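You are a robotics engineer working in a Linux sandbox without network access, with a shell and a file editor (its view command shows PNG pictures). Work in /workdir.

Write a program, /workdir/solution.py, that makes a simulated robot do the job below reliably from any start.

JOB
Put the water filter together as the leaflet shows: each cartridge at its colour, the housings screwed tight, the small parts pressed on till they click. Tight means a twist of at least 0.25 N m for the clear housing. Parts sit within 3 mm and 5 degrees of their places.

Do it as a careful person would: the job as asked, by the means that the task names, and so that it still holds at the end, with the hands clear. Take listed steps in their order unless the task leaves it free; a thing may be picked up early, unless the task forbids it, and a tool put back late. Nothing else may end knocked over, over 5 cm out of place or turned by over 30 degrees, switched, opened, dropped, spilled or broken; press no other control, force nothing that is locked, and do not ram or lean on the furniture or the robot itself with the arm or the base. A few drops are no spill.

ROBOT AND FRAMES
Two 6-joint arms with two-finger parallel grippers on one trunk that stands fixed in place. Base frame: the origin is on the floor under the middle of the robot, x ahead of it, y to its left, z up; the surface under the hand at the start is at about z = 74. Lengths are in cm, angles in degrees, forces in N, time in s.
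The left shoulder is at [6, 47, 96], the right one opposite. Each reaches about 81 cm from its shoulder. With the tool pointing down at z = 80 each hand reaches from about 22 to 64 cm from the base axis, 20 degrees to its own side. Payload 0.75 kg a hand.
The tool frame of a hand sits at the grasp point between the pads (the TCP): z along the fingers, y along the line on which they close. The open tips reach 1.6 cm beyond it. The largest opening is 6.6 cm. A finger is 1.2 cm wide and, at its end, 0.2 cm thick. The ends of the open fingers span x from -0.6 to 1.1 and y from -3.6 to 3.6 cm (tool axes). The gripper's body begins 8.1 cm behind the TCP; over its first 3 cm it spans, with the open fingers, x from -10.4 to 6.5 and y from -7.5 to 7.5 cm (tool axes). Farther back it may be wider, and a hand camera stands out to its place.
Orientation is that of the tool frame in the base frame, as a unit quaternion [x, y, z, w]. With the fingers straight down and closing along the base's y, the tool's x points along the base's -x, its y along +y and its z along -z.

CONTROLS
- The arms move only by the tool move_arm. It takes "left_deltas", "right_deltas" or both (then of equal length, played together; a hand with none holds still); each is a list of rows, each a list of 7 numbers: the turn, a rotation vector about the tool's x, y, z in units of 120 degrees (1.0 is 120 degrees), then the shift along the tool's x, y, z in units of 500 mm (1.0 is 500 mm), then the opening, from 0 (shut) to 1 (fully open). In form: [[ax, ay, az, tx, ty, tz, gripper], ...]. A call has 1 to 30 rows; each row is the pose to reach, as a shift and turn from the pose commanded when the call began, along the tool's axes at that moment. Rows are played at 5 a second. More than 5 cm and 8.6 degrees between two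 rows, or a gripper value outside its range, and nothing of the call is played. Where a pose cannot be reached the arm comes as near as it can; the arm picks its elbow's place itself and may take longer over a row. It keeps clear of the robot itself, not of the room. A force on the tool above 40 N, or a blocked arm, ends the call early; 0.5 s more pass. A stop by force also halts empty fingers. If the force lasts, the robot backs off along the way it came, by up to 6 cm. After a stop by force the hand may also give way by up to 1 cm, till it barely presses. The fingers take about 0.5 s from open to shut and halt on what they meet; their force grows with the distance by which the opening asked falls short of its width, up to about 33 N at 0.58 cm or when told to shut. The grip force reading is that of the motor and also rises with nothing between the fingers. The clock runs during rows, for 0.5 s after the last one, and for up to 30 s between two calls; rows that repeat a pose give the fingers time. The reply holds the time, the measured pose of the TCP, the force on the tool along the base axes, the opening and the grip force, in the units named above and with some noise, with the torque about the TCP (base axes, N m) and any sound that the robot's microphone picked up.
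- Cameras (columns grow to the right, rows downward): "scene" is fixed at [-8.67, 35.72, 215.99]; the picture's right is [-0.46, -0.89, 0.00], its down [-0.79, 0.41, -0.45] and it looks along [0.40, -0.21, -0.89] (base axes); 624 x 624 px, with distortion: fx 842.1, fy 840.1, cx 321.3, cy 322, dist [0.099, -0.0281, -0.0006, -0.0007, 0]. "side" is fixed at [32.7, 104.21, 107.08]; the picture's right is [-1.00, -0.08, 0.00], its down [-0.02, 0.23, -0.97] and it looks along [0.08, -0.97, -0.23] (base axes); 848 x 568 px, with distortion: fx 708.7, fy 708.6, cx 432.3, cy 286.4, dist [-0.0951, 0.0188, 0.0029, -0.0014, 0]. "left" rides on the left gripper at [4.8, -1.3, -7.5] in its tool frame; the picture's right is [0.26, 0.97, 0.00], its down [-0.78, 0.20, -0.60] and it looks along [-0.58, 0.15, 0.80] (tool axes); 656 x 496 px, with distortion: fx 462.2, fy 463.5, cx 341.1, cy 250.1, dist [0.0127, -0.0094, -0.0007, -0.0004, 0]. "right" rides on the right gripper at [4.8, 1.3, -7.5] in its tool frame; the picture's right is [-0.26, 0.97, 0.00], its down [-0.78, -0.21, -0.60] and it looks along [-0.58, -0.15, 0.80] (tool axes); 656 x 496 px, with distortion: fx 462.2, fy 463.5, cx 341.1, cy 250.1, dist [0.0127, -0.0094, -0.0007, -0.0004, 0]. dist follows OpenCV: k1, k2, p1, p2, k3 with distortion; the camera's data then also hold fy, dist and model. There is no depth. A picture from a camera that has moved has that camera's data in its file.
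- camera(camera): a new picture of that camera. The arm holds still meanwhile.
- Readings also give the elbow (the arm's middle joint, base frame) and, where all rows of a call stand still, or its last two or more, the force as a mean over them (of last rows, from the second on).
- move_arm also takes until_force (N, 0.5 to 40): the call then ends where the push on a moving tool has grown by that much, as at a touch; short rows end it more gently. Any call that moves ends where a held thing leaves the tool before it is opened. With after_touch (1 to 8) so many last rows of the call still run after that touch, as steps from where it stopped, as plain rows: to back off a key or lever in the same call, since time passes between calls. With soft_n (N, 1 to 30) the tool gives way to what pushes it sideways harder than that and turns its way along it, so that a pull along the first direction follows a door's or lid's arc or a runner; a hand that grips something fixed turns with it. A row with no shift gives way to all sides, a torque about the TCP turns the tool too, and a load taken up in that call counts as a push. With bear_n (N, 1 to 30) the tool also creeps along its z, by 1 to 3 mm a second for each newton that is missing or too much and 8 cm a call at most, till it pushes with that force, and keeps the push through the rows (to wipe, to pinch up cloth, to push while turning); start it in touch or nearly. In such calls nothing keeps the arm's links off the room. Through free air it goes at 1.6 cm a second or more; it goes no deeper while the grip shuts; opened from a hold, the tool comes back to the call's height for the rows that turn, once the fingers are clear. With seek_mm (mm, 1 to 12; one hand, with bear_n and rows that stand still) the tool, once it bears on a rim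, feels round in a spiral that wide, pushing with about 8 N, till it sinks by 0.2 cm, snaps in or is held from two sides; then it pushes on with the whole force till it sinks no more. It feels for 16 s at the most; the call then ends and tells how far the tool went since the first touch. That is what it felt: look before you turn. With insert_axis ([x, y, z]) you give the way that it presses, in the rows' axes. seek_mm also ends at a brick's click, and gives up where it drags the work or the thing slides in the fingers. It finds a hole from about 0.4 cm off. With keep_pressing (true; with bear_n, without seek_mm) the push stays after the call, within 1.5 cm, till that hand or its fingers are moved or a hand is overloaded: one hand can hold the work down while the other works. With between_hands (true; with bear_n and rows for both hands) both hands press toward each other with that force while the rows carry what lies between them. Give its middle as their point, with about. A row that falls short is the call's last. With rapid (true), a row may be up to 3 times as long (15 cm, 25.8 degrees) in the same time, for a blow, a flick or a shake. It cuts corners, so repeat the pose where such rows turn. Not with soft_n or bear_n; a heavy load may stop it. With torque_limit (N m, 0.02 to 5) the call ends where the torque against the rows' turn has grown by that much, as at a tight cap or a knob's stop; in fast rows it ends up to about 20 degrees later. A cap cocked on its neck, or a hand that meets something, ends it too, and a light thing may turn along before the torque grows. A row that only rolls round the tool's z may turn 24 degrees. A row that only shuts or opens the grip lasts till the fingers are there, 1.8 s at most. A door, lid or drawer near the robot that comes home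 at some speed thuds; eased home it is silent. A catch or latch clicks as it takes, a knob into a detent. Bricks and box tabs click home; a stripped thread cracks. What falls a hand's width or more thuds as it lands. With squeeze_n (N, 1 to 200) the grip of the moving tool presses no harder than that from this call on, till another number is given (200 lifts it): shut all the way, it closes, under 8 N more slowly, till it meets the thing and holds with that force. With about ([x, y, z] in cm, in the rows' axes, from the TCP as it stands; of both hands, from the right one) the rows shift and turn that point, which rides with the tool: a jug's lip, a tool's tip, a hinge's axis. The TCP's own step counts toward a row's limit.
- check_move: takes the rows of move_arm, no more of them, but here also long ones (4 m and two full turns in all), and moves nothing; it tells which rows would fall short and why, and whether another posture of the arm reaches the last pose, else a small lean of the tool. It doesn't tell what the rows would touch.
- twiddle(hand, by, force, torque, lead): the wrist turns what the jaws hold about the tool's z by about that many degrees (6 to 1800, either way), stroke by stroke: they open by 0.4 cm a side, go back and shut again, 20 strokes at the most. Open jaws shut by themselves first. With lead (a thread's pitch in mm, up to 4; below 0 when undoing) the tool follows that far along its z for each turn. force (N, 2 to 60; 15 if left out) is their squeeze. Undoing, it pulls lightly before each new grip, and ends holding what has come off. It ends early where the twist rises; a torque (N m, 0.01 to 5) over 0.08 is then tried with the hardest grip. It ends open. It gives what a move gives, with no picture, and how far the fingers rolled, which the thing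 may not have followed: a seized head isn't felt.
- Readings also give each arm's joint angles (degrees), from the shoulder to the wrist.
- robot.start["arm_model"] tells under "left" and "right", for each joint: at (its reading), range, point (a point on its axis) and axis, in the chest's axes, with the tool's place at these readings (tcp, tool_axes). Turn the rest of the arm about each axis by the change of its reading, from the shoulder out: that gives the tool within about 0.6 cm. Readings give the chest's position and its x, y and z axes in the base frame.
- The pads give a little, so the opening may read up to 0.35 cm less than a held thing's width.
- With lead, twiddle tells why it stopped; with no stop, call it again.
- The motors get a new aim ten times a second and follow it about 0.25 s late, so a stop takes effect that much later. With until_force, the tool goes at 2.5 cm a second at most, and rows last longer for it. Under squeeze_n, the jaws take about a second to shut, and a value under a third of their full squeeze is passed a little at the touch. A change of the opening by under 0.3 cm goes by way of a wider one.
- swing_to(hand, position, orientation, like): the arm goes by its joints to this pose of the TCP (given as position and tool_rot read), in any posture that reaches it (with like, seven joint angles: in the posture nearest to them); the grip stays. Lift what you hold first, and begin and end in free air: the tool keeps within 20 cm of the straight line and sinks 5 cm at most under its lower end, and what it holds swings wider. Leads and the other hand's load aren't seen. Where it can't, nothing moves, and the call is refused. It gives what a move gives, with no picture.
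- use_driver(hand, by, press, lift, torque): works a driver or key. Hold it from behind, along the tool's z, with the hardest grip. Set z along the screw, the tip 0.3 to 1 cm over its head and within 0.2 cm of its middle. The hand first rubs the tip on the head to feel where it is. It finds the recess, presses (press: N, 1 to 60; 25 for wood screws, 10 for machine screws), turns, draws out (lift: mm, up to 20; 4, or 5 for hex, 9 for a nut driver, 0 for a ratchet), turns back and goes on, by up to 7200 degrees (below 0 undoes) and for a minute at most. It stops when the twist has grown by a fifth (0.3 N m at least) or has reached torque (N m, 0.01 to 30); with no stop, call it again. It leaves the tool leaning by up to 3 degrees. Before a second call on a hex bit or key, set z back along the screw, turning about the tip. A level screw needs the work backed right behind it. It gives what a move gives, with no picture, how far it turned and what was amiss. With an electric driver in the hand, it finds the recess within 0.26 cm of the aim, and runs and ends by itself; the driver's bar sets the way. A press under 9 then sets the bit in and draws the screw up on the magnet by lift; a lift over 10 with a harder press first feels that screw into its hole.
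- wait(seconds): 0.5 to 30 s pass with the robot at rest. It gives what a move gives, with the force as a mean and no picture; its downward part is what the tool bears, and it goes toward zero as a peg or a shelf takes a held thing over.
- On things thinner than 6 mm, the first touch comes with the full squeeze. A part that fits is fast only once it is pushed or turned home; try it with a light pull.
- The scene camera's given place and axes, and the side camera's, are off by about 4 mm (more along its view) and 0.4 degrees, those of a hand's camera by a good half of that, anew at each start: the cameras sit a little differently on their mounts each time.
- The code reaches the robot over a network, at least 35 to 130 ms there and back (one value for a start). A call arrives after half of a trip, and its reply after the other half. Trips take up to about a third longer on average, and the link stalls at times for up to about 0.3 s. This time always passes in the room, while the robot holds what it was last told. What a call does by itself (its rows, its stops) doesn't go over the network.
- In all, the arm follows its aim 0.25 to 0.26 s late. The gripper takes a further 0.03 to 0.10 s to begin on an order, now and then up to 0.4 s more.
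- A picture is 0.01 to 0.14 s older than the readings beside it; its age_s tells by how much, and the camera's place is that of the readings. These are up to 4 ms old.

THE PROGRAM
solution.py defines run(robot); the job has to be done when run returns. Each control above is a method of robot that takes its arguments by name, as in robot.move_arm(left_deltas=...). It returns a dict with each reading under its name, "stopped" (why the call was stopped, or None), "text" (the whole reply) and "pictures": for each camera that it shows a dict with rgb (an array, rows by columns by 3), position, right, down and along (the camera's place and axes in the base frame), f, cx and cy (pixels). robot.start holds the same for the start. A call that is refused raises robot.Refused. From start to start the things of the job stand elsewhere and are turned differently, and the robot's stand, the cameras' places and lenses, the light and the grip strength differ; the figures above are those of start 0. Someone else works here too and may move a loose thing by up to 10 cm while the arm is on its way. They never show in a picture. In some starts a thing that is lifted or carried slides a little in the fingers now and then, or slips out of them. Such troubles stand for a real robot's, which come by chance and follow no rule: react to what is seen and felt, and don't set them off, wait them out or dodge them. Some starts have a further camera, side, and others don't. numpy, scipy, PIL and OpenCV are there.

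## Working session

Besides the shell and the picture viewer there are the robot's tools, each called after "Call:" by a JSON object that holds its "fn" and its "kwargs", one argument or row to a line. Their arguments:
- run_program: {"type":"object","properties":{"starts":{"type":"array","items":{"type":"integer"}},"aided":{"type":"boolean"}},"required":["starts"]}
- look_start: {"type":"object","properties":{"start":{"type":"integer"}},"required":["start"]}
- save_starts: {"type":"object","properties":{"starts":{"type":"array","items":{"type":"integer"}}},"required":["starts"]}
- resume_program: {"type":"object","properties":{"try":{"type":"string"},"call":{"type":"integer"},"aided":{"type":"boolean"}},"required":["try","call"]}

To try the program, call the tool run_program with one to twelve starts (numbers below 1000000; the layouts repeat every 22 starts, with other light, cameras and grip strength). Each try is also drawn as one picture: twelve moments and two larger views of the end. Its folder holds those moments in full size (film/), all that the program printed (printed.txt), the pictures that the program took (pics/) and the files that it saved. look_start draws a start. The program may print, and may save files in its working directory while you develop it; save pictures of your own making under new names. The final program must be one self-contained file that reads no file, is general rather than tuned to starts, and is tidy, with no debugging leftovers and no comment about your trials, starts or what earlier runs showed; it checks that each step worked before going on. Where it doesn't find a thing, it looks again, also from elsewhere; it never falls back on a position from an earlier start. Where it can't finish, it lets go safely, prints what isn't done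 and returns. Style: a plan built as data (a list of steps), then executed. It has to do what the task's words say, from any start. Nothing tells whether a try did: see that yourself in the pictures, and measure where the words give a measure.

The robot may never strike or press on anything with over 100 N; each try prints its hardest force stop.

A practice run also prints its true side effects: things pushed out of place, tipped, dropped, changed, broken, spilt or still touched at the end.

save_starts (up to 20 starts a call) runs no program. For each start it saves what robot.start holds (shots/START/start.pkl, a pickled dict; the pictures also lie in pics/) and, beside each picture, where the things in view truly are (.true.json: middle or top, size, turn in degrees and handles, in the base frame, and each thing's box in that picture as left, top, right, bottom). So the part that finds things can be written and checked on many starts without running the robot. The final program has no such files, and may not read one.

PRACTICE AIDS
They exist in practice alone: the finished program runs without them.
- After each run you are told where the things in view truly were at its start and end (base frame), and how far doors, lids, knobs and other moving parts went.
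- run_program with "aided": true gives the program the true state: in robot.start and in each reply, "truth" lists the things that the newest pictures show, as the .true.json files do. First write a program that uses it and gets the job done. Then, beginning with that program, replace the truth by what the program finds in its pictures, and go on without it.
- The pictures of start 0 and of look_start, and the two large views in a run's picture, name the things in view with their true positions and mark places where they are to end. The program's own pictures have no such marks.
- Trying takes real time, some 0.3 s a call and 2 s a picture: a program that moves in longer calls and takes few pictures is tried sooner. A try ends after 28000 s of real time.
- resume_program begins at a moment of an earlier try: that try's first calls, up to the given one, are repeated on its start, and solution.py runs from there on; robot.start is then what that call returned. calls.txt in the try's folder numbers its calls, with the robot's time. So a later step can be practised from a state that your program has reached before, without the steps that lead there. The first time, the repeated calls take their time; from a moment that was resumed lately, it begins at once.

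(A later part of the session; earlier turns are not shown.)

```bash
cd /workdir && wc -l src/* && cat src/l_fit.py
```

```text
   131 src/a_kin.py
   140 src/b_arm.py
    98 src/c_view.py
   166 src/d_calib.py
   174 src/e_shape.py
    93 src/f_parts.py
   221 src/g_find.py
   174 src/h_room.py
   194 src/i_plan.py
   296 src/j_ways.py
   251 src/k_work.py
   398 src/l_fit.py
    61 src/m_job.py
  2397 total


# ---------------------------------------------------------------- handling parts

# The offsets at which a part is offered to its seat, one after the other.
PECKS = [np.zeros(3)] + [radius * heading(137.5 * k) for k, radius in enumerate(np.linspace(0.08, 0.3, 13))]
# A seal goes over its socket far side first: how far ahead, how high and how much it leans.
SEAL_PATH = ((0.3, 2.2, 7), (0.3, 1.5, 7), (0.1, 1.25, 7), (-0.08, 1.0, 7), (0, 0.6, 4), (0, 0.15, 0))
TIGHT = 0.33  # N m


class Fitter(Lookout):
    """Takes parts, carries them and fits them."""

    def __init__(self, robot):
        super().__init__(robot)
        self.journey = None

    def look_in_hand(self, clear=True):
        """Measures how the part lies in the fingers and tells if it has slid.
        In clear air a doubtful picture is backed by one from higher up."""
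        views, part, before, hold = [self.look()], self.part, self.held, self.journey.hold
        if self.arm.opening < hold.width - 0.7:
            raise Trouble(f"the {part.name} has left the hand")
        self.held, share = held_pose(part, before, hold.pad, views)
        if clear and (share < 0.35 or differ(before, self.held, 0.6, 9)):
            self.follow(self.arm.arc(self.arm.q, raised(self.arm, self.arm.q, self.arm.pose[0][2] + 2)))
            views.append(self.look())
            self.held, share = held_pose(part, before, hold.pad, views)
        note('in hand', self.held[0] - before[0], turn_of(self.held[1] @ before[1].T), share, len(views))
        shot(views[-1], [placed(placed(part.shape, self.held), views[-1].tool)], 'held')
        return differ(before, self.held, 0.5, 4)

    def pick(self, journey):
        """Looks at the part and takes it, unless it lies otherwise than the journey supposed."""
        part, arm = journey.part, journey.arm
        note('pick', part.name, part.pose[0], arm.hand, journey.hold.height, journey.hold.tilt, SPINS[journey.spin], journey.cost, journey.straight)
        self.journey = journey
        if journey.cost == np.inf:
            self.use(min(self.arms, key=lambda near: norm(shoulder(near.hand) - part.pose[0])))
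            self.examine(part)
            raise Trouble(f"no hand can bring the {part.name} there")
        self.use(arm)
        if journey.straight and self.measured_by is not arm:
            self.inspect(part.kind, self.room.seat(journey.step))
        views = self.examine(part)
        self.watch()
        seat = journey.step and within(self.room.base, self.room.seat(journey.step))
        if seat and part.kind in ("seal", "cartridge", "end cap") and not amiss(part.kind, part.pose, seat, 0.2, 3):
            part.pose, part.step, part.seat = None, journey.step, self.room.seat(journey.step)
            return
        if journey.spoilt() or not self.close_on(journey, views):
            return
        if seat and part.kind in POSTS and not differ(within(arm.pose, self.held), seat, 0.35, 4):
            if self.press_home(seat, 0.0):
                return self.leave_seated(journey.step)
        if beyond_base(self.room.base, journey.start[0]) < 0:
            self.measured_by = None
        self.glide((arm.pose[0] + journey.rise * UP, arm.pose[1]), 1.0)
        self.look_in_hand()

    def close_on(self, journey, views):
        """Brings the fingers round the part, which the views show, and closes them, unless the journey is spoilt."""
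        part, hold, arm = journey.part, journey.hold, journey.arm
        arm.set_grip(hold.opening(TO_PICK))
        self.travel(self.reach(journey.grasp(4)))
        if not self.locate(part, views + [self.look()], 0.5):
            raise part.lose()
        if journey.spoilt():
            return False
        self.glide(journey.grasp(3))
        self.glide(journey.grasp(), 0.7)
        note('come to grasp', *arm.error(*journey.grasp()))
        if differ(arm.pose, journey.grasp(), 1.1, 4):
            raise Trouble(f"the fingers do not get round the {part.name}")
        arm.settle(*journey.grasp(), 0.15, 0.12, 2)
        if heights(*journey.grasp(), FULL_OPENING)[0] < self.room.floor + 0.05:
            arm.press(self.reach(journey.grasp()), 1.5)
        presence = self.room.presence(part, self.look(), NOTHING, 0.15)
        note('at grasp', *arm.error(*journey.grasp()), arm.force, presence)
        if presence < 0.12:
            raise part.lose()
        arm.heard = ""
        arm.set_grip(0, squeeze_n=200)
        note('closed', arm.opening, hold.width, *arm.error(*journey.grasp()))
        if not -0.55 < arm.opening - hold.width < 0.3:
            raise Trouble(f"the fingers did not close well on the {part.name}")
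        p, R = relative(arm.pose, part.pose)
        self.part, part.pose, part.missed_at = part, None, []
        self.held = p - [0, (p + hold.height * R[:, 2])[1], 0], R
        return True

    def over(self, pose, height, offset=0.0):
        """The tool's pose that holds the part this far above a pose."""
        return self.journey.hold.letting_go(tool_for((pose[0] + height * UP + offset, pose[1]), self.held), pose)

    def height_over(self, pose):
        return within(self.arm.pose, self.held)[0][2] - pose[0][2]

    def back_off(self, opening, force=0.0):
        """Opens the fingers, still pressing down with this force, and draws them back."""
        self.arm.relax(force)
        self.arm.set_grip(opening)
        self.part, (p, R) = None, self.arm.pose
        self.glide((p - 4 * R[:, 2], R), 1.0)

    def leave_seated(self, step):
        self.part.step, self.part.seat = step, self.room.seat(step)
        self.back_off(self.journey.hold.opening(TO_LEAVE), 2.5 * (step.kind in POSTS))

    def set_down(self, pose):
        self.glide(self.over(pose, 0.7), 1.0)
        self.arm.settle(*self.over(pose, 0.7), 0.3, 0.2, 2)
        self.glide(self.over(pose, 0), 0.25)
        self.arm.press(self.reach(self.over(pose, 0)), 1.5)
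        note('set down', within(self.arm.pose, self.held)[0] - pose[0], self.arm.force)
        self.room.put(self.part, (np.r_[within(self.arm.pose, self.held)[0][:2], pose[0][2]], pose[1]))
        self.back_off(self.journey.hold.opening(TO_LEAVE))

    def offer_seal(self, pose, offset):
        """Hooks the seal over its socket with the far side first, or with another side if that strains the arm."""
        def hooking(side):
            R = self.over(pose, 0)[1]
            ahead = rot_z(side) @ unit((R[:, 2] - R[:, 0]) * [1, 1, 0])
            path = [self.over((pose[0] + forth * ahead, rot_vec(lean * np.cross(UP, ahead)) @ pose[1]), height, offset)
                    for forth, height, lean in SEAL_PATH]
            q = np.array([inverse(self.arm.hand, *tool) for tool in path]) - self.arm.offset
            return strain(q).max() + 4 * (side != 0) + 2 * abs(np.sin(np.radians(side))), side, path

        _, side, path = min(map(hooking, range(0, 360, 30)))
        self.glide(path[0], 0.5)
        self.arm.settle(*path[0], 0.05, 0.15)
        for tool in path[1:]:
            self.glide(tool, 0.2)
        self.look_in_hand(clear=False)
        p, R = within(self.arm.pose, self.held)
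        note('seal at', p - pose[0], R[:, 2], self.arm.force, side)
        return p[2] - pose[0][2] + SHAPES["seal"][0, 7] * norm(R[:2, 2]) < 1.25

    def offer(self, pose, offset):
        """Lowers the part on to its seat, this far off its middle; tells if it went home."""
        kind, arm = self.part.kind, self.arm
        lip, arm.heard = SEATS[kind].lip - SEATS[kind].leave, ""
        self.glide(self.over(pose, lip + 0.6, offset), 0.5)
        arm.settle(*self.over(pose, lip + 0.6, offset), 0.05, 0.15)
        self.glide(self.over(pose, lip - 0.75, offset), 0.25)
        note('offer', offset, within(arm.pose, self.held)[0] - pose[0], lip, arm.force)
        if self.height_over(pose) > lip - 0.3:
            return False
        if lip > 2:
            self.glide(self.over(pose, 0.8, offset), 0.8)
            arm.settle(*self.over(pose, 0.8, offset), 0.07, 0.2, 2)
        self.glide(self.over(pose, 0, offset), 0.25)
        return self.press_home(pose, offset)

    def press_home(self, pose, offset):
        """Presses the part down on its seat, a small part till it clicks; tells if it is home."""
        kind, arm = self.part.kind, self.arm
        for force in (4, 8, 12, 16) if kind in POSTS else (2,) if kind == "housing" else (6,):
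            arm.press(self.reach(self.over(pose, 0, offset)), force)
            note('press', force, within(arm.pose, self.held)[0] - pose[0], arm.force, arm.heard)
            if arm.clicked():
                return True
            if norm((within(arm.pose, self.held)[0] - pose[0] - offset)[:2]) > 0.45:
                break
        self.look_in_hand(clear=False)
        note('home?', within(arm.pose, self.held)[0] - pose[0], within(arm.pose, self.held)[1][:, 2])
        return kind not in POSTS and not differ(within(arm.pose, self.held), pose, 0.45, 8)

    def insert(self, step, pose):
        """Offers the part to its seat till it goes home or slides in the fingers."""
        part, seal = self.part, step.kind == "seal"
        for offset in PECKS[:4] if seal else PECKS:
            if (self.offer_seal if seal else self.offer)(pose, offset):
                return self.leave_seated(step)
            self.arm.relax()
            self.glide(self.over(pose, rise_from(step.kind)), 0.7)
            if self.look_in_hand():
                return
        self.measured_by = None
        raise Trouble(f"the {part.name} does not go on")

    def measure_seated(self, part):
        """The pose on the base in which the hand's camera shows a part that has been put on its seat."""
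        room, (p, R), seat = self.room, part.seat, SEATS[part.kind]
        views = self.inspect(part.kind, part.seat, part)
        others = room.tubes([part])
        heights_ = np.arange(seat.end, min(seat.lip, seat.leave + 1.5) + 0.2, 0.3)
        guesses = [(np.r_[p[:2], z], R) for z in (heights_[:1] if part.kind in POSTS else heights_)]
        if part.kind == "seal":
            guesses += [(np.r_[p[:2], 0.7], rot_vec(14 * heading(way))) for way in range(0, 360, 45)]
        spread = [0.15, 0.15, 0.2, *[3 if part.kind == "seal" else 0.01 if part.kind in POSTS else 0.6] * 2,
                  5 if part.kind in POINTED else 0.01]
        fits = [fit_part(part, within(room.base, guess), views, others, spread, (7, 4, 3, 2)) for guess in guesses]
        pose, share = max(fits, key=lambda fit: fit[1])
        if share < 0.4:
            pose, share = max((pose, share), any_slant(part, middle(part.shape, pose), views, others),
                              key=lambda fit: fit[1])
            note('any slant', share)
        score = best_near(part, [pose], views, others, 0.15)[0]
        note('seated', part.name, relative(room.base, pose)[0] - [*part.step.at, seat.end], turn_of(relative(room.base, pose)[1] @ R.T), share, score)
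        [shot(view, [placed(part.shape, pose)], 'seated') for view in views]
        if share < 0.34 or score < 0.15:
            part.seat = None
            raise Trouble(f"the {part.name} is not on its seat")
        return relative(room.base, pose)

    def check(self, part):
        """Makes sure that the part is where it is to end; if not, it counts as loose again."""
        p, R = self.room.seat(part.step)
        aim = p + (SEATS[part.kind].end - SEATS[part.kind].leave) * UP, R
        found = self.measure_seated(part)
        if amiss(part.kind, found, aim, 0.28, 4.0) or part.kind in POSTS and not self.journey.arm.clicked():
            part.seat, part.pose = None, within(self.room.base, found)
            raise Trouble(f"the {part.name} sits amiss")
        part.seat = found if part.kind == "cartridge" else aim

    def turn(self, part, force):
        """Turns a housing by strokes, for about a turn; tells if it came tight."""
        centre = within(self.room.base, part.seat)[0]
        arm, hold, first, last = turning_range(self.arms, self.room, (centre, np.eye(3)), self.room.points())
        self.use(arm)
        if self.measured_by is not arm:
            self.inspect(part.kind, part.seat, part)
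        centre = within(self.room.base, (np.r_[part.step.at, part.seat[0][2]], np.eye(3)))[0] + hold.height * UP

        def tool(azimuth, back=0.0):
            R = tool_rot(azimuth, hold.tilt)
            return centre - R @ (hold.pad + [0, 0, back]), R

        def azimuth():
            return first + wrap(bearing(arm.pose[1][:, 1]) - 90 - first)

        def sweep(end, push=0, **options):
            marks = np.linspace(azimuth(), end, 2 + int(abs(end - azimuth()) / 6))[1:]
            return arm.follow([self.reach(tool(mark)) for mark in marks], 1, -push * UP, **options)

        def centred():
            p, R = arm.pose
            return centre + 0.6 * R[:, 1] * [1, 1, 0] * (R[:, 1] @ (p + R @ hold.pad - centre))

        self.travel(self.reach(tool(first, 4)))
        self.glide(tool(first), 0.7)
        turned = stops = 0
        while True:
            arm.set_grip(0, squeeze_n=200)
            if abs(arm.opening - hold.width) > 0.55:
                raise Trouble("the fingers did not close well on the housing")
            centre = centred()
            free = sweep(last, force, torque_limit=TIGHT)
            stroke = first - azimuth()
            note('stroke', free, round(stroke), arm.pose[0] + arm.pose[1] @ hold.pad - centre, centre, arm.force, arm.torque, arm.opening)
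            stops = 0 if free else stops + 1 if stroke < 18 else 1
            turned += max(stroke, 15)
            centre = centred() - THREAD_PITCH * stroke / 360 * UP
            if stops == 2 or turned > 380 and not stops:
                break
            arm.relax()
            arm.set_grip(FULL_OPENING)
            sweep(first)
        self.back_off(FULL_OPENING)
        return stops == 2

    def tighten(self, part):
        """Screws a housing down till the twist stops the wrist, or till the fingers slip on it."""
        seat, tight, before = SEATS[part.kind], False, np.inf
        for _ in range(8):
            found = self.measure_seated(part)
            height = found[0][2]
            askew = norm(found[0][:2] - part.step.at) > 0.5 or found[1][2, 2] < 0.995
            if askew or height > max(seat.leave, before) - 0.12:
                part.seat, part.pose = None, within(self.room.base, found)
                raise Trouble("the housing has not caught its thread")
            part.seat = np.r_[part.step.at, height], np.eye(3)
            if height < seat.end + 0.15 and (tight or before < seat.end + 0.15):
                return
            tight, before = self.turn(part, 5 if height > seat.leave - 0.15 else 2), height
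        raise Trouble("the housing does not come tight")

    def carry(self, step=None):
        """Takes the held part to its next stop and leaves it there, unless it slides on the way."""
        pose, final = self.journey.next_stop(self.held, step is not None and self.measured_by is self.arm)
        rise = rise_from(self.part.kind) if final else LIFT
        higher = self.over(pose, rise + 1)
        self.travel(self.reach(higher if self.arm.solve(*higher) is not None else self.over(pose, rise)))
        self.watch()
        if self.look_in_hand():
            return
        if final:
            self.insert(step, pose)
        else:
            self.set_down(pose)

    def fit(self, step):
        """Carries out a step of the plan, from wherever it has got to."""
        for _ in range(16):
            fitted = [part for part in self.room.parts if part.seat and part.step == step]
            if fitted:
                return (self.tighten if step.kind == "housing" else self.check)(fitted[0])
            if self.part:
                self.carry(step)
                continue
            parts = [part for part in self.room.loose() if (part.kind, part.colour) == (step.kind, step.colour)]
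            if not parts:
                self.look_round(next(part for part in self.missing() if (part.kind, part.colour) == step[:2]))
                continue
            on_base = [part for part in parts if beyond_base(self.room.base, part.pose[0]) < 0]
            self.pick(choose_journey(self.arms, self.room, on_base or parts, step))
        raise Trouble("the part does not get to its seat")

    def draw_base_near(self, step):
        """Slides the base over the table if the first step finds a seat out of easy reach, or a later one its post."""
        room = self.room
        bare = not any(part.seat for part in room.parts)
        for pulls in range(20):
            if self.part:
                self.carry()
                continue
            if bare:
                needs = ALL_SEATS
                if too_far(needs, flat(room.base[0]), flat(room.base[1][:, 0])) < (0.8 if pulls else 1.8):
                    return
            elif step.kind not in POSTS or seat_cost(self.arms, room, step) < 10:
                return
            else:
                needs = [wrist_need(self.arms, room, step)]
            pull = Pull(self.arms, room, needs)
            note('too far', too_far(needs, flat(room.base[0]), flat(room.base[1][:, 0])), pull.missed, pull.arm.hand, pull.post, pull.hold.tilt, pull.length * pull.way)
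            if not pull.length:
                return
            blocking = [part for part in room.loose() if self.blocks(part, pull)]
            if blocking:
                self.pick(Journey(self.arms, room, blocking[0]))
            else:
                self.draw_base(pull)

    def draw_base(self, pull):
        arm, room, post = pull.arm, self.room, (np.r_[pull.post, 0], np.eye(3))
        self.use(arm)
        if self.measured_by is not arm:
            self.inspect("post", post)
        arm.set_grip(pull.hold.opening(TO_PICK))
        self.travel(self.reach(pull.tool(room.base, 4)))
        self.watch()
        p, R = pull.tool(room.base)
        self.glide((p + 0.4 * UP, R), 0.7)
        arm.settle(p + 0.4 * UP, R, 0.1, 0.2, 2)
        arm.press(self.reach((p, R)), 2)
        arm.set_grip(0, squeeze_n=200)
        done = 0
        for lead in np.arange(0.3, pull.length + 4, 0.6):
            q = arm.solve(p + lead * pull.way, R)
            if q is None or arm.stopped or arm.opening < 0.4 or done > pull.length - 0.3:
                break
            arm.follow([q], 1, min(5 + 5 * lead, 12) * pull.way - 3 * UP)
            done = (arm.pose[0] - p) @ pull.way
            note('pull', lead, *arm.error(p + done * pull.way, R), done, arm.force, arm.opening)
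        room.base, self.measured_by = pull.bases[int(np.clip(round(done), 0, pull.length))], None
        self.back_off(pull.hold.opening(TO_PICK))
        self.inspect("post", post)

    def blocks(self, part, pull):
        """Whether a loose part is in the way of a pull on the base."""
        points = shell(placed(part.shape, part.pose))
        gaps = [beyond_base(base, points).min() for base in pull.bases]
        postures = [pull.arm.solve(*pull.tool(base, back)) for base in pull.bases for back in (0, 4)]
        return min(gaps[1:]) < min(1.5, gaps[0]) or any(
            clearance(pull.arm, q, points, 0, 3.5, NOTHING) < 1 for q in postures if q is not None)

    def get_clear(self):
        """Draws the hand back from what it touches."""
        arm, (p, R) = self.arm, self.arm.pose
        arm.bias = np.zeros(6)
        if self.part and arm.opening < self.journey.hold.width - 0.7:
            step, above = self.journey.step, relative(self.room.base, within(arm.pose, self.held))[0]
            if step and norm(above[:2] - step.at) < 6:
                self.part.step, self.part.seat = step, self.room.seat(step)
            self.part = None
        arm.relax()
        if not self.part:
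            arm.set_grip(max(arm.grip * FULL_OPENING, arm.opening + TO_LEAVE))
        away = rise_from(self.part.kind) * UP if self.part else -4 * R[:, 2]
        arm.follow(arm.line((p, R), (p + away, R), 1.0) or [arm.q])

    def recover(self):
        if self.journey:
            self.journey.part.snags = self.journey.part.snags + self.journey.snag
        self.get_clear()
        self.look_again()

    def leave_off(self):
        """Puts down what the hand holds and parks."""
        self.get_clear()
        for _ in range(4):
            if not self.part:
                return self.park()
            self.carry()
        raise Trouble("the part does not get to the table")
```

```bash
cd /workdir && grep -v -E '^[0-9]+ [0-9.]+ s (move_arm|camera|swing_to)$' runs/034_start153/calls.txt | head; echo; grep -v -E '^[0-9]+ [0-9.]+ s (move_arm|camera|swing_to)$' runs/034_start156/calls.txt | head; ls runs/034_start156/pics | wc -l; ls runs/034_start156/pics | tail -5; cat dev/launch.sh; cat src/m_job.py; cat src/b_arm.py
```

```text
908
979_right.png
988_right.json
988_right.png
997_right.json
997_right.png
#!/bin/bash
# usage: launch.sh 'arguments of go'   -- freezes the sources and writes a development solution.py
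d=/workdir/frozen/$(date +%d%H%M%S); mkdir -p $d; cp /workdir/src/*.py $d
cat > /workdir/solution.py <<F
import sys,os; os.environ['SRC']='$d'; sys.path.insert(0,'/workdir/dev')
import live
def run(robot): live.go(robot,$1)
F


# ---------------------------------------------------------------- the job

def make_plan(room, colours):
    """The leaflet's steps in its order; within a step the sockets that are hardest to reach come first."""
    sockets = sorted(SOCKETS, key=lambda at: -reach_to(room.base[0] + room.base[1] @ [*at, 0]))
    return ([Step("seal", "red", at, 0) for at in sockets]
            + [Step("cartridge", colours[SOCKETS.index(at)], at, 0) for at in sockets]
            + [Step("end cap", "blue", at, 0) for at in sockets]
            + [Step("housing", "clear", at, 0) for at in sockets]
            + [Step("elbow", "green", POSTS["elbow"], 180), Step("drain cap", "yellow", POSTS["drain cap"], 0),
               Step("knob", "black", POSTS["knob"], 0), Step("spout", "chrome", POSTS["spout"], 0)])


def shut_in(arms, room, plan):
    """The steps whose posts no hand could reach once the parts before them are on, wherever the base were slid."""
    room, found = copy.deepcopy(room), []
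    for step in plan:
        if step.kind in POSTS and seat_cost(arms, room, step) == np.inf:
            found += [step] * bool(Pull(arms, room, [wrist_need(arms, room, step)]).missed > 3)
        part = next(part for part in room.parts if (part.kind, part.colour) == step[:2] and not part.seat)
        part.pose, part.step, part.seat = None, step, (np.r_[step.at, SEATS[step.kind].end], rot_z(step.yaw))
    return found


def persist(fitter, action, tries=12):
    """Runs an action, and again after each trouble."""
    fitter.doubted = []
    for attempt in range(tries):
        try:
            if attempt and fitter.room:
                fitter.recover()
            return action()
        except (Trouble, fitter.robot.Refused, ValueError) as trouble:
            print(f"Trying again: {trouble}.")
            note('TROUBLE', trouble)
    raise Trouble("it failed too often")


def run(robot):
    fitter, plan = Fitter(robot), []
    try:
        colours = persist(fitter, fitter.survey, 3)
        plan = make_plan(fitter.room, colours)
        persist(fitter, functools.partial(fitter.draw_base_near, plan[0]))
        early = shut_in(fitter.arms, fitter.room, plan)
        for step in early:
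            print(f"The {step.kind} goes on early: the housings will shut its post in.")
        plan = early + [step for step in plan if step not in early]
        while plan:
            if plan[0].kind in POSTS:
                persist(fitter, functools.partial(fitter.draw_base_near, plan[0]))
            persist(fitter, functools.partial(fitter.fit, plan[0]))
            plan.pop(0)
        persist(fitter, fitter.park)
    except Trouble as trouble:
        print(f"Giving up: {trouble}. Not done:", ", ".join(f"{step.colour} {step.kind}" for step in plan) or "all")
        if fitter.room:
            with contextlib.suppress(Trouble):
                persist(fitter, fitter.leave_off, 4)


# ---------------------------------------------------------------- one arm

class Arm:
    """Moves one arm in true poses: the joints' zero errors, their sag and their friction are allowed for."""

    def __init__(self, robot, hand):
        self.robot, self.hand = robot, hand
        self.offset = np.zeros(6)  # true joint angles less their readings
        self.bias = np.zeros(6)  # what the model of sag and friction has been seen to miss hereabouts
        self.way = np.zeros(6)  # the side from which each joint last arrived
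        self.heard = ""
        self.stopped = False  # a stop leaves the command known only roughly, till the next swing
        self.read(robot.start)
        self.aim = self.q.copy()
        self.grip = 1.0

    def read(self, reply):
        j = reply[self.hand + "_joint angles"]
        side = -1.0 if self.hand == "left" else 1.0
        q = np.array([side * j[0], j[1], j[3], side * j[4], j[5], side * j[6]])
        J = np.radians(jacobian(self.hand, q)[:3])
        miss = np.array(reply[self.hand + "_position"]) - forward(self.hand, q)[0]
        self.q = q + J.T @ np.linalg.solve(J @ J.T + 0.1 * np.eye(3), miss)
        self.opening = reply[self.hand + "_opening"]
        self.force = np.array(reply[self.hand + "_contact_force"])
        self.torque = np.array(reply[self.hand + "_torque"])

    @property
    def pose(self):
        return forward(self.hand, self.q + self.offset)

    def solve(self, p, R):
        """The readings at which the tool truly has this pose, or None if they are out of range."""
        q = inverse(self.hand, np.asarray(p, float), R) - self.offset
        return q if np.all(q >= JOINT_LOW - 1.5) and np.all(q <= JOINT_HIGH + 1.5) else None

    def aim_for(self, q, way):
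        """The aim that brings the joints to q against gravity and friction."""
        out = norm((chain(self.hand, q)[2][3] - shoulder(self.hand))[:2])
        sag = np.array([0, 0.0265 * out, 0.35, 0, 0.004 * out, 0])
        slack = np.array([0.17, 0.2 + 0.0125 * out, 0.32, 0.13, 0.12, 0.08])
        return q - sag + way * slack + self.bias

    def swing(self, p, R):
        """Goes through free air to a pose as read, after which the command is known exactly."""
        self.read(self.robot.swing_to(hand=self.hand, position=[float(v) for v in p],
                                      orientation=Rotation.from_matrix(R).as_quat().tolist()))
        self.aim, self.bias, self.stopped = inverse(self.hand, p, R), np.zeros(6), False

    def send(self, aims, grip=None, **options):
        """Plays a row for each set of joint aims, more where they lie far apart; tells if all were played."""
        self.grip = self.grip if grip is None else grip
        steps, last = [], self.aim
        for aim in aims:
            aim = np.minimum(aim, JOINT_STOP)
            steps += self.arc(last, aim, 4.8, 8.2)
            last = aim
        for k in range(0, len(steps), 30):
            p0, R0 = forward(self.hand, self.aim)
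            poses = [forward(self.hand, aim) for aim in steps[k:k + 30]]
            rows = [[float(v) for v in (*turn_of(R0.T @ R) / 120, *R0.T @ (p - p0) / 50, self.grip)]
                    for p, R in poses]
            reply = self.robot.move_arm(**{self.hand + "_deltas": rows}, **options)
            self.read(reply)
            self.heard += str(reply.get("heard", ""))
            if reply["stopped"] or "out of reach" in reply["text"]:
                self.bias, self.stopped = np.zeros(6), True
                self.aim = self.aim_for(self.q, 0)
                return False
            self.aim = steps[k:k + 30][-1]
        return True

    def follow(self, path, rest=0, push=(0, 0, 0), **options):
        """Follows a list of joint readings, a row each, with the aim kept ahead by the friction and the push."""
        aims, last = [], self.q
        for q in path:
            self.way = np.clip(0.5 * self.way + (q - last) / 0.12, -1, 1)
            aims.append(self.aim_for(q, self.way) + self.lead(q, push))
            last = q
        return self.send(aims + aims[-1:] * rest, **options)

    def line(self, start, end, step=3.8, turn=6.5):
        """Joint readings along a straight line between two poses, or None if it leaves the arm's reach."""
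        (p0, R0), (p1, R1) = start, end
        v = turn_of(R0.T @ R1)
        count = int(np.ceil(max(norm(p1 - p0) / step, norm(v) / turn, 1)))
        path = [self.solve(p0 + (p1 - p0) * t, R0 @ rot_vec(v * t)) for t in np.arange(1, count + 1) / count]
        return None if any(q is None for q in path) else path

    def arc(self, q0, q1, step=3.8, turn=6.5):
        """Joint readings that run evenly from one posture to another."""
        marks = np.linspace(0, 1, 2 + int(np.abs(q1 - q0).max() / 4))
        poses = [forward(self.hand, q0 + (q1 - q0) * t) for t in marks]
        least = np.abs(q1 - q0).max() / (len(marks) - 1) / (1.8 * turn) + 1e-6
        cost = [max(norm(b[0] - a[0]) / step, norm(turn_of(a[1].T @ b[1])) / turn, least)
                for a, b in itertools.pairwise(poses)]
        done = np.r_[0, np.cumsum(cost)]
        count = int(np.ceil(done[-1]))
        return [q0 + (q1 - q0) * t for t in np.interp(np.arange(1, count + 1) / count * done[-1], done, marks)]

    def error(self, p, R):
        here, turned = self.pose
        return p - here, turn_of(R @ turned.T)

    def settle(self, p, R, across=0.09, height=0.2, tries=4):
        """Corrects the pose in free air till it is within the tolerances."""
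        q = self.solve(p, R)
        for _ in range(tries):
            shift, turn = self.error(p, R)
            if q is None or norm(shift[:2]) < across and abs(shift[2]) < height and norm(turn) < 1.0:
                return
            miss = q - self.q
            self.bias = np.clip(self.bias + 0.5 * miss, -0.8, 0.8)
            self.way = np.where(np.abs(miss) > 0.1, np.sign(miss), self.way)
            if not self.send([self.aim_for(q, self.way)] * 2):
                raise Trouble("the arm was stopped")

    def lead(self, q, force):
        """The lead of the joints' aims with which the tool pushes with this force."""
        torques = jacobian(self.hand, q + self.offset)[:3].T @ np.asarray(force, float) / 100
        return np.degrees(torques / JOINT_STIFFNESS)

    def press(self, q, force):
        """Presses down with a force, with the joints aimed at q."""
        self.way = np.sign(self.lead(q, -UP)) * [0, 1, 1, 0, 1, 0]
        return self.send([self.aim_for(q, self.way) + self.lead(q, -force * share * UP) for share in (0.7, 1, 1, 1)])

    def relax(self, force=0.0):
        """Eases a push off by small steps, so that nothing is jerked up, till it presses down with this force."""
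        self.way = np.sign(self.lead(self.q, -UP)) * [0, 0.6, 0.6, 0, 0.6, 0]
        self.send(self.arc(self.aim, self.aim_for(self.q, self.way) + self.lead(self.q, -force * UP), 0.5, 1.0))

    def clicked(self):
        """Whether a part was heard to click home, and not to come off since."""
        return self.heard.rfind("snap") > self.heard.rfind("pop")

    def set_grip(self, width, **options):
        self.send([self.aim], min(width / FULL_OPENING, 1.0), **options)
```

```bash
cd /workdir && cat src/j_ways.py; cat src/f_parts.py
```

```text
# ---------------------------------------------------------------- choosing ways

REST_AREAS = [(30, 5), (37, -5), (30, 24), (30, -24), (44, 46), (44, -30)]
LAST_RESORT = 45.0  # the cost of putting a part down on any free spot


def free_spots(room, step):
    """The spots of the table where a part may be put down, and how far they are from the nearest thing."""
    spots = room.open_table(step, 4.0)
    gap = cKDTree(room.points()[:, :2]).query(spots[:, :2])[0]
    free = (spots[:, 0] > 26) & (np.abs(spots[:, 1]) < 52) & (reach_to(spots) < 70) & (gap > 4.5)
    return spots[free], gap[free]


def rest_spots(room):
    """A free spot of the table in each of the areas where parts may be put down."""
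    spots, gap = free_spots(room, 1.5)
    worth = [np.minimum(gap, 10) - 0.3 * norm(spots[:, :2] - area) for area in REST_AREAS]
    return spots[np.unique(np.argmax(worth, 1))]


def round_about(points, kind, pose):
    """The points, less those on which a part in this pose sits."""
    return points[norm((points - pose[0])[:, :2]) > SHAPES[kind][:, 6].max() + 0.6]


def rise_from(kind):
    """How far a part goes straight up from its seat till it is clear."""
    return SEATS[kind].lip - SEATS[kind].leave + 1.5


def seat_stands(arms, room, step, points):
    pose = within(room.base, room.seat(step))
    return all_stands(arms, step.kind, room, pose, round_about(points, step.kind, pose), rise_from(step.kind),
                      TO_LEAVE, leaving=True)


def seat_cost(arms, room, step):
    """How hard it is for the best hand and hold to get at the seat of a step, loose parts aside."""
    return (seat_stands(arms, room, step, room.points(room.loose())) + [hold.cost for hold in holds(step.kind)]).min()


class Journey:
    """The cheapest way of a loose part to the seat of a step: straight there, or by way of rests on the table,
    where it changes hands, hold or direction. Without a step it goes to a rest that is out of the way."""

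    def __init__(self, arms, room, part, step=None, ignored=()):
        self.room, self.part, self.step, self.start = room, part, step, part.pose
        kind, points = part.kind, room.points([part, *ignored])
        stands = functools.partial(all_stands, arms, kind, room, points=points, rise=LIFT, more=TO_PICK)
        upness = part.pose[1][2, 2]
        turns = [part.pose[1]] * bool(abs(upness) < 0.85) + lying(kind) * bool(upness < -0.3)
        self.rests, taking, leaving = [], [], []
        for spot in rest_spots(room):
            for pose in [(spot, np.eye(3))] + [resting(part.shape, rot_z(yaw) @ R, spot, room.floor)
                                               for R in turns for yaw in range(0, 360, 45)]:
                costs = stands(pose)
                left = stands(pose, leaving=True) if kind == "seal" else costs
                for k in range(len(SPINS) if kind in POINTED and pose[0] is spot else 1):
                    self.rests.append((pose[0], rot_z(SPINS[k]) @ pose[1]))
                    taking.append(np.roll(costs, -k, -1))
                    leaving.append(np.roll(left, -k, -1))
        taking, leaving = np.array(taking), np.array(leaving)
        own = np.array([hold.cost for hold in holds(kind)]) + part.snags
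        straight = onward = self.any_spin(seat_stands(arms, room, step, points) if step else taking[0] + np.inf)
        for _ in range(4):
            self.values = REGRASP + (taking + own + onward).min((1, 2, 3)) if step else self.in_the_way()
            onward = np.minimum(straight, self.any_spin((leaving + self.values[:, None, None, None]).min(0)))
        self.rise = max(LIFT, rise_from(kind) * (beyond_base(room.base, part.pose[0]) < 0))
        costs = stands(part.pose, rise=self.rise) + own + onward
        i, j, self.spin = best = np.unravel_index(costs.argmin(), costs.shape)
        self.arm, self.hold, self.cost = arms[i], holds(kind)[j], costs[best]
        self.straight = straight[best] == onward[best]
        self.snag = np.zeros((*costs.shape[:2], 1))
        self.snag[i, j] = 2.0

    def any_spin(self, costs):
        """The costs with the spin left free where the part is round."""
        return costs if self.part.kind in POINTED else np.broadcast_to(costs.min(-1, keepdims=True), costs.shape)

    def in_the_way(self):
        spots = np.array([pose[0] for pose in self.rests])
        return (np.maximum(25 - beyond_base(self.room.base, spots), 0) / 3
                + np.maximum(18 - norm(spots - self.part.pose[0]), 0))

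    def grasp(self, back=0.0):
        """The tool's pose in which it takes the part, or that far back along its fingers."""
        p, R = within(self.part.pose, (self.hold.p[self.spin], self.hold.R[self.spin]))
        return p - back * R[:, 2], R

    def spoilt(self):
        """Whether the part has turned out to lie so that a new journey is needed."""
        part, q = self.part, self.arm.solve(*self.grasp())
        if q is None or differ(part.pose, self.start, 1.2, 9):
            return True
        points = round_about(self.room.points([part]), part.kind, part.pose)
        points = points[points[:, 2] > min(part.pose[0][2], middle(part.shape, part.pose)[2]) + 1]
        note('room to grasp', clearance(self.arm, q, points, 0, self.hold.opening(TO_PICK), NOTHING))
        return clearance(self.arm, q, points, 0, self.hold.opening(TO_PICK), NOTHING) < -0.05

    def next_stop(self, held, to_seat):
        """The pose to which the part goes from the hand, as it truly lies there, and whether that is its seat.
        If it has slid so far that it cannot be set down straight, it is let go leaning."""
        kind, points, best = self.part.kind, self.room.points(), (np.inf,)
        clear = cKDTree(points[:, :2]).query([pose[0][:2] for pose in self.rests])[0] > 3.5
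        round_ = kind not in POINTED

        def spun(pose, free):
            return [(pose[0], pose[1] @ rot_z(spin)) for spin in (SPINS if free else [0])]

        stops = [(np.minimum(value, 30), spun(pose, round_), False)
                 for value, pose, ok in zip(self.values, self.rests, clear) if ok]
        stops += [(LAST_RESORT + max(8 - gap, 0), spun((spot, np.eye(3)), True), False)
                  for spot, gap in zip(*free_spots(self.room, 4.0))]
        for spot, tilt in itertools.product(rest_spots(self.room), (0, 20, 35, 50)):
            leaning = [resting(self.part.shape, tool_rot(way, tilt) @ held[1], spot, spot[2]) for way in SPINS]
            stops.append((2 * LAST_RESORT - 20 * leaning[0][1][2, 2], leaning, False))
        if to_seat and self.step and self.hold.under(tool_for(ORIGIN, held), ORIGIN) < 1.0:
            stops.append((0, spun(within(self.room.base, self.room.seat(self.step)), round_), True))
        for value, poses, final in sorted(stops, key=lambda stop: stop[0]):
            if value >= best[0]:
                break
            tools = [np.array(stack) for stack in zip(*[tool_for(pose, held) for pose in poses])]
            p, R = self.hold.letting_go(tools, poses[0])
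            around = round_about(nearby(points, poses[0]), kind, poses[0])
            costs = value + stand_costs(self.arm, self.hold, p, R, around, self.room,
                                        rise_from(kind) if final else LIFT, TO_LEAVE, 6)
            best = min(best, (costs.min(), poses[costs.argmin()], final), key=lambda stop: stop[0])
        if best[0] == np.inf:
            raise Trouble(f"there is no place for the {self.part.name}")
        note('next stop', best[0], best[1][0], best[2])
        return best[1:]


def choose_journey(arms, room, parts, step):
    """The cheapest journey of one of the parts to the seat, or of another part that is in its way."""
    best = min((Journey(arms, room, part, step) for part in parts), key=lambda journey: journey.cost)
    if best.cost > 14:
        ends = np.array([best.part.pose[0], within(room.base, room.seat(step))[0]])
        near = sorted((part for part in room.loose() if part is not best.part),
                      key=lambda part: norm((ends - part.pose[0])[:, :2]).min() - part.shape[:, 5].max())[:4]
        if Journey(arms, room, best.part, step, near).cost < best.cost - 1.5 * REGRASP:
            for k, other in enumerate(near):
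                if Journey(arms, room, best.part, step, near[:k + 1]).cost < best.cost - 1.5 * REGRASP:
                    return Journey(arms, room, other)
    return best


def viewpoints(arm, mount, marks, room, others, count):
    """One or two postures from which the hand's camera sees the marks well, from different sides."""
    azimuth, tilt, far = np.array(list(itertools.product(SPINS, (0, 12, 24, 36), (17, 22, 28, 36)))).T
    R = np.array([tool_rot(*angles) for angles in zip(azimuth, tilt)])
    along = R @ mount[1][:, 2]
    eyes = marks.mean(0) - far[:, None] * along
    q = inverse(arm.hand, eyes - R @ mount[0], R) - arm.offset
    cost = strain(q) + far / 8 + tilt / 30 + np.abs(q[:, 5]) / 90
    usable, points = np.argsort(cost)[:min(np.isfinite(cost).sum(), 160)], room.points()
    points = points[norm(points - marks.mean(0)) < 45]
    for k in usable:
        high = points[points[:, 2] > eyes[k, 2] - 14]
        cost[k] += cramp(clearance(arm, q[k], high, room.floor, FULL_OPENING, NOTHING) - 1.5)
        cost[k] += 8 * hidden(marks, eyes[k], others).mean()
    if not np.isfinite(cost[usable]).any():
        raise Trouble("there is no place to look from")
    apart = np.degrees(np.arccos(np.clip(along[usable] @ along[usable].T, -1, 1)))
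    pairs = cost[usable] + cost[usable, None] + (count - 1) * np.maximum(38 - apart, 0) / 6
    chosen = usable[list(np.unravel_index(pairs.argmin(), pairs.shape))]
    return sorted(q[chosen], key=lambda posture: np.abs(posture - arm.q).sum())[:count]


def turning_range(arms, room, pose, points):
    """The arm and the hold that turn a housing best, and the directions of the tool between which they do."""
    costs = all_stands(arms, "housing", room, pose, round_about(points, "housing", pose), 0, TO_PICK, every=True)
    best = (np.inf,)
    for (i, arm), (j, hold) in itertools.product(enumerate(arms), enumerate(holds("housing"))):
        q = inverse(arm.hand, pose[0] + hold.p, hold.R)
        smooth = np.abs(np.roll(q, -1, 0) - q).max(1) < 28
        for first, count in itertools.product(np.flatnonzero(np.isfinite(costs[i, j])), range(2, 10)):
            spins = (first + np.arange(count + 1)) % len(SPINS)
            if smooth[spins[:-1]].all():
                best = min(best, (costs[i, j, spins].max() + hold.cost[first] / 2 + 24 / count,
                                  arm, hold, SPINS[first] + 10 * count, SPINS[first]), key=lambda way: way[0])
    if best[0] == np.inf:
        raise Trouble("no hand can turn the housing")
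    note('turning range', best[0], best[1].hand, best[2].height, best[2].tilt, best[3:])
    return best[1:]


# ---------------------------------------------------------------- moving the base
# Here spots and directions on the table are complex numbers. A need is a set of spots in the base's frame,
# each with a limit: one of them has to lie within its limit of a shoulder.

ALL_SEATS = [(np.array([complex(*at)]), np.array([limit]))
             for spots, limit in ((SOCKETS, 70.5), (POSTS.values(), 73.5)) for at in spots]
PULL_WAYS = np.arange(0, 360, 20)
DRAG, GYRATION = 19.0, 13.0  # the base's friction on the table, and how far from its middle that acts


def flat(p):
    return p[..., 0] + 1j * p[..., 1]


def wrist_need(arms, room, step):
    """The spots over which a wrist can be while its hand fits the part of a step."""
    pose, wrists = within(room.base, room.seat(step)), [np.full((1, 3), 500.0)]
    points = round_about(nearby(room.points(room.loose()), pose), step.kind, pose)
    for hold in holds(step.kind):
        if 0 <= hold.tilt < 60:
            p, R = pose[0] + hold.p @ pose[1].T, pose[1] @ hold.R
            costs = stand_costs(arms[0], hold, p, R, points, room, rise_from(step.kind), TO_LEAVE, anywhere=True)
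            wrists.append((p - TOOL_LENGTH * R[:, :, 2])[costs + hold.cost < 7])
    wrists = np.vstack(wrists)
    return (flat((wrists - room.base[0]) @ room.base[1]),
            np.sqrt(np.maximum(57.0 ** 2 - (wrists[:, 2] - shoulder("left")[2]) ** 2, 0)))


def too_far(needs, centre, facing):
    """By how much the needs are missed, for a pose or for many poses of the base."""
    shoulders = [np.asarray((flat(shoulder(hand)) - centre) / facing)[..., None] for hand in HANDS]
    misses = [np.min([(np.abs(spots - at) - limits).min(-1) for at in shoulders], 0) for spots, limits in needs]
    return np.sqrt((np.maximum(misses, 0) ** 2).sum(0))


def dragged(centre, facing, at, shift):
    """The base's pose once a point of it is drawn a little way over the table."""
    lever = facing * at
    turn = (shift * np.conj(lever)).imag / (GYRATION ** 2 + np.abs(lever) ** 2)
    return centre + shift - 1j * turn * lever, facing * np.exp(1j * turn)


class Pull:
    """The first of a few pulls on bare posts that slide the base, clear of what is fixed, to meet the needs."""

    def __init__(self, arms, room, needs):
        start, points = (flat(room.base[0]), flat(room.base[1][:, 0])), room.points(room.loose())
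        posts = [at for at in POSTS.values() if not any(part.seat and part.step.at == at for part in room.parts)]
        poses = [(room.base[0] + room.base[1] @ [*at, 0], np.eye(3)) for at in posts]
        grips = np.array([self.efforts(arms, room.base, pose[0]) + [hold.cost for hold in holds("post")]
                          + all_stands(arms, "post", room, pose, round_about(points, "post", pose), 0, TO_PICK,
                                       every=True) for pose in poses])
        grips = grips.reshape(-1, *grips.shape[2:])
        handles = np.repeat([complex(*at) for at in posts], len(PULL_WAYS))
        ways = np.tile(np.exp(1j * np.radians(PULL_WAYS)), len(posts))
        low = room.fixed[(room.fixed[:, 2] < room.base[0][2]) & (beyond_base(room.base, room.fixed) < 24)]
        low = np.unique(flat(low).round())
        self.missed, first = self.search(needs, start, handles, ways, grips.min((1, 2, 3)), low)
        choice, self.length = divmod(first, 10) if first >= 0 else (0, 0)
        i, j, spin = np.unravel_index(grips[choice].argmin(), grips.shape[1:])
        self.arm, self.hold, self.post = arms[i], holds("post")[j], posts[choice // len(PULL_WAYS)]
        self.way = heading(PULL_WAYS[choice % len(PULL_WAYS)])
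        self.bases = [room.base]  # the base's poses, cm by cm
        for _ in range(self.length):
            start = dragged(*start, handles[choice], ways[choice])
            self.bases.append((np.array([start[0].real, start[0].imag, room.base[0][2]]),
                               rot_z(np.angle(start[1], deg=True))))
        self.grasp = self.hold.p[spin], self.hold.R[spin]

    def tool(self, base, back=0.0):
        p, R = self.grasp
        return base[0] + base[1] @ [*self.post, 0] + p - back * R[:, 2], R

    @staticmethod
    def efforts(arms, base, post):
        """The costs of pulling at a post, by way, arm and spin: the pads slip along their faces,
        and an arm is weak across its reach."""
        ways = np.exp(1j * np.radians(PULL_WAYS))
        force = DRAG / np.hypot(1, (ways * np.conj(flat(post - base[0]))).imag / GYRATION)
        across = np.array([force * (ways * np.conj(flat(unit(post - shoulder(arm.hand))))).imag for arm in arms]).T
        slip = 10 * np.maximum(np.abs(np.cos(np.radians(PULL_WAYS[:, None] - SPINS))) - 0.55, 0)
        return slip[:, None, None] + 0.6 * np.maximum(np.abs(across) - 6, 0)[..., None, None] ** 2

    @staticmethod
    def search(needs, start, handles, ways, costs, low):
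        """A beam search: what the best run of pulls leaves missed, and its first pull as 10 * choice + length."""
        def gap(centre, facing):
            local = (low - centre[..., None]) / facing[..., None]
            return np.maximum(np.abs(local.real) - BASE_SIZE[0] / 2, np.abs(local.imag) - BASE_SIZE[1] / 2).min(-1)

        centre, facing, spent, first = np.array(start[:1]), np.array(start[1:]), np.zeros(1), np.full(1, -1)
        least, best = min(gap(centre, facing)[0] - 0.05, 0.6), (too_far(needs, *start), too_far(needs, *start), -1)
        for _ in range(5):
            pose, cost, found = (centre[:, None], facing[:, None]), spent[:, None] + 0.15 + 0.06 * costs, []
            for length in range(1, 7):
                pose = dragged(*pose, handles, ways)
                cost = np.where(gap(*pose) > least, cost + 0.02, np.inf)
                code = np.where(first[:, None] < 0, 10 * np.arange(len(ways)) + length, first[:, None])
                found.append((*pose, cost, code, too_far(needs, *pose)))
            centre, facing, spent, first, missed = (np.ravel(column) for column in zip(*found))
            order = np.argsort(missed + spent)
            cells = np.c_[centre.real / 1.5, centre.imag / 1.5, np.angle(facing, deg=True) / 3][order].round()
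            keep = order[np.sort(np.unique(cells, axis=0, return_index=True)[1])[:30]]
            best = min(best, (missed[keep[0]] + spent[keep[0]], missed[keep[0]], first[keep[0]]))
            centre, facing, spent, first = centre[keep], facing[keep], spent[keep], first[keep]
        return best[1:]


# ---------------------------------------------------------------- the filter
# A part's origin is the middle of its underside; the base's is the middle of its top, with x along it.

BASE_SIZE = np.array([35.0, 14.0, 3.6])
SOCKETS = [(-12.0, 2.5), (-3.5, 2.5), (5.0, 2.5)]
PATCH = (-2.4, -4.0)  # a socket's colour patch, from its middle
POSTS = {"elbow": (-15.0, -4.6), "drain cap": (0.8, -4.8), "spout": (13.5, 3.0), "knob": (13.5, -4.0)}
BASE_SHAPE = np.array(
    [upright(0, 1.37, 2.35, 2.0, at) for at in SOCKETS]
    + [upright(0.2, 1.5, 0.48, 0, at, ends=False) for at in SOCKETS]
    + [upright(0, 1.1, radius, 0, at) for at, radius in zip(POSTS.values(), (0.46, 0.39, 0.57, 0.33))])
SWAN_NECK = [(x, 0, z) for x, z in ((0, 3.9), (0, 12.5), (0.4, 13.85), (1.1, 14.5), (2, 14.92), (3, 15.02),
                                    (4.1, 14.97), (5, 14.72), (5.66, 14.3), (6, 13.5), (6, 11.45), (6, 11.4))]
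SHAPES = {name: np.array(tubes, float) for name, tubes in {
    "seal": [upright(0, 0.38, 2.93, 2.42)],
    "cartridge": [upright(0, 7.8, 1.95, 0.66)],
    "end cap": [upright(0, 0.85, 0.55), upright(0.85, 1.15, 1.7), upright(1.15, 2.28, 0.87)],
    "housing": [upright(0, 1.5, 2.87, 2.4), upright(1.5, 9.25, 2.78, ends=False, opaque=False),
                upright(1.5, 9.3, 2.42, opaque=False), upright(9.5, 9.7, 2.32, opaque=False)],
    "drain cap": [*push_fit(1.98, 0.97, 0.42), upright(1.98, 2.16, 0.78)],
    "elbow": [*push_fit(2.79, 1.17, 0.49), upright(2.79, 3.08, 0.9), [1.1, 0, 2.19, 2.4, 0, 2.19, 0.43, 0, 1, 1]],
    "spout": [*push_fit(3.4, 1.8, 0.6), upright(3.4, 3.6, 1.3, ends=False), upright(3.6, 3.8, 0.85, ends=False)]
    + [[*a, *b, 0.39, 0, b == SWAN_NECK[-1], 1] for a, b in itertools.pairwise(SWAN_NECK)],
    "knob": [*push_fit(2.15, 1.46, 0.36), upright(2.15, 2.47, 1.15)],
    "post": [upright(0, 1.1, 0.45)]}.items()}
NOTHING = np.zeros((0, 10))
RACK_HEIGHT, CLUTTER_HEIGHT = 1.6, 11.0

# Colours as ranges of View.hues.
COLOURS = {name: np.array(hues).T for name, hues in {
    "red": [(0.55, 1.4), (-0.45, 0.0), (-1.8, 0.3)],
    "orange": [(0.42, 0.8), (-0.8, -0.36), (-1.4, 0.3)],
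    "yellow": [(0.1, 0.45), (-1.8, -0.7), (-1.2, 0.3)],
    "green": [(-0.9, -0.35), (-0.7, -0.2), (-1.7, 0.2)],
    "blue": [(-1.0, -0.28), (0.38, 1.1), (-1.7, 0.3)],
    "clear": [(-0.4, -0.04), (-0.08, 0.4), (-1.5, -0.3)],
    "black": [(-0.1, 0.17), (-0.26, 0.14), (-2.8, -0.9)],
    "white": [(-0.04, 0.09), (-0.14, 0.06), (-0.7, 0.3)],
    "chrome": [(-0.1, 0.07), (-0.13, 0.12), (-2.5, 0.5)],
    "wood": [(0.15, 0.27), (-0.42, -0.24), (-0.55, 0.1)],
    "brown": [(0.15, 0.36), (-0.24, -0.1), (-2.0, -0.66)]}.items()}
WOOD = np.array([0.83, 0.685, 0.515])  # the table against the white of the base
PARTS = ([("seal", "red")] * 3 + [("cartridge", colour) for colour in ("orange", "black", "white")]
         + [("housing", "clear")] * 3 + [("end cap", "blue")] * 3
         + [("drain cap", "yellow"), ("elbow", "green"), ("knob", "black"), ("spout", "chrome")])
POINTED = ("elbow", "spout")  # the kinds that are not round
FLAT_TOPPED = ("end cap", "housing", "drain cap", "elbow", "knob")  # those that can stand upside down

# For each kind the heights over the base at which it ends, at which it is let go, and of the lip it must clear.
Seat = collections.namedtuple("Seat", "end leave lip")
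SEATS = {"seal": Seat(0.0, 0.0, 1.37), "cartridge": Seat(0.0, 0.0, 1.5), "end cap": Seat(6.95, 6.95, 7.8),
         "housing": Seat(0.4, 1.4, 9.25), **dict.fromkeys(POSTS, Seat(0.0, 0.0, 1.1))}
THREAD_PITCH = 0.33
Step = collections.namedtuple("Step", "kind colour at yaw")


class Part:
    def __init__(self, kind, colour):
        self.kind, self.colour, self.shape = kind, colour, SHAPES[kind]
        self.name = f"{colour} {kind}"
        self.pose = None  # in the room while it is loose and known
        self.seat = self.step = None  # its pose on the base and its step of the plan, once it is fitted
        self.strayed = False  # whether it has been lost and found again since it was last held
        self.missed_at = []  # where it seemed to be but was not
        self.snags = 0.0  # added costs of the arms and holds with which there was trouble

    def lose(self):
        self.pose = None
        return Trouble(f"the {self.name} is not where it was")


def resting(shape, R, at, floor):
    """The pose in which a shape with this turn rests on a floor, its middle over a spot."""
    tubes = placed(shape, (np.zeros(3), R))
    slope = norm(unit(tubes[:, 3:6] - tubes[:, :3])[:, :2])
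    lowest = (np.minimum(tubes[:, 2], tubes[:, 5]) - tubes[:, 6] * slope).min()
    return np.r_[np.asarray(at)[:2] - middle(shape, (np.zeros(3), R))[:2], floor - lowest], R


def amiss(kind, pose, aim, shift, turn):
    """Whether a part is farther than this from where it should be; a round one may be spun any way."""
    leaning = np.degrees(np.arccos(min(pose[1][:, 2] @ aim[1][:, 2], 1)))
    return leaning > turn or differ(pose, aim, shift, turn if kind in POINTED else 360)


def upside_down(shape, pose):
    return pose[0] + pose[1][:, 2] * shape[:, 5].max(), pose[1] @ rot_vec([180, 0, 0])


def middle(shape, pose):
    return pose[0] + pose[1][:, 2] * shape[:, 5].max() / 2
```

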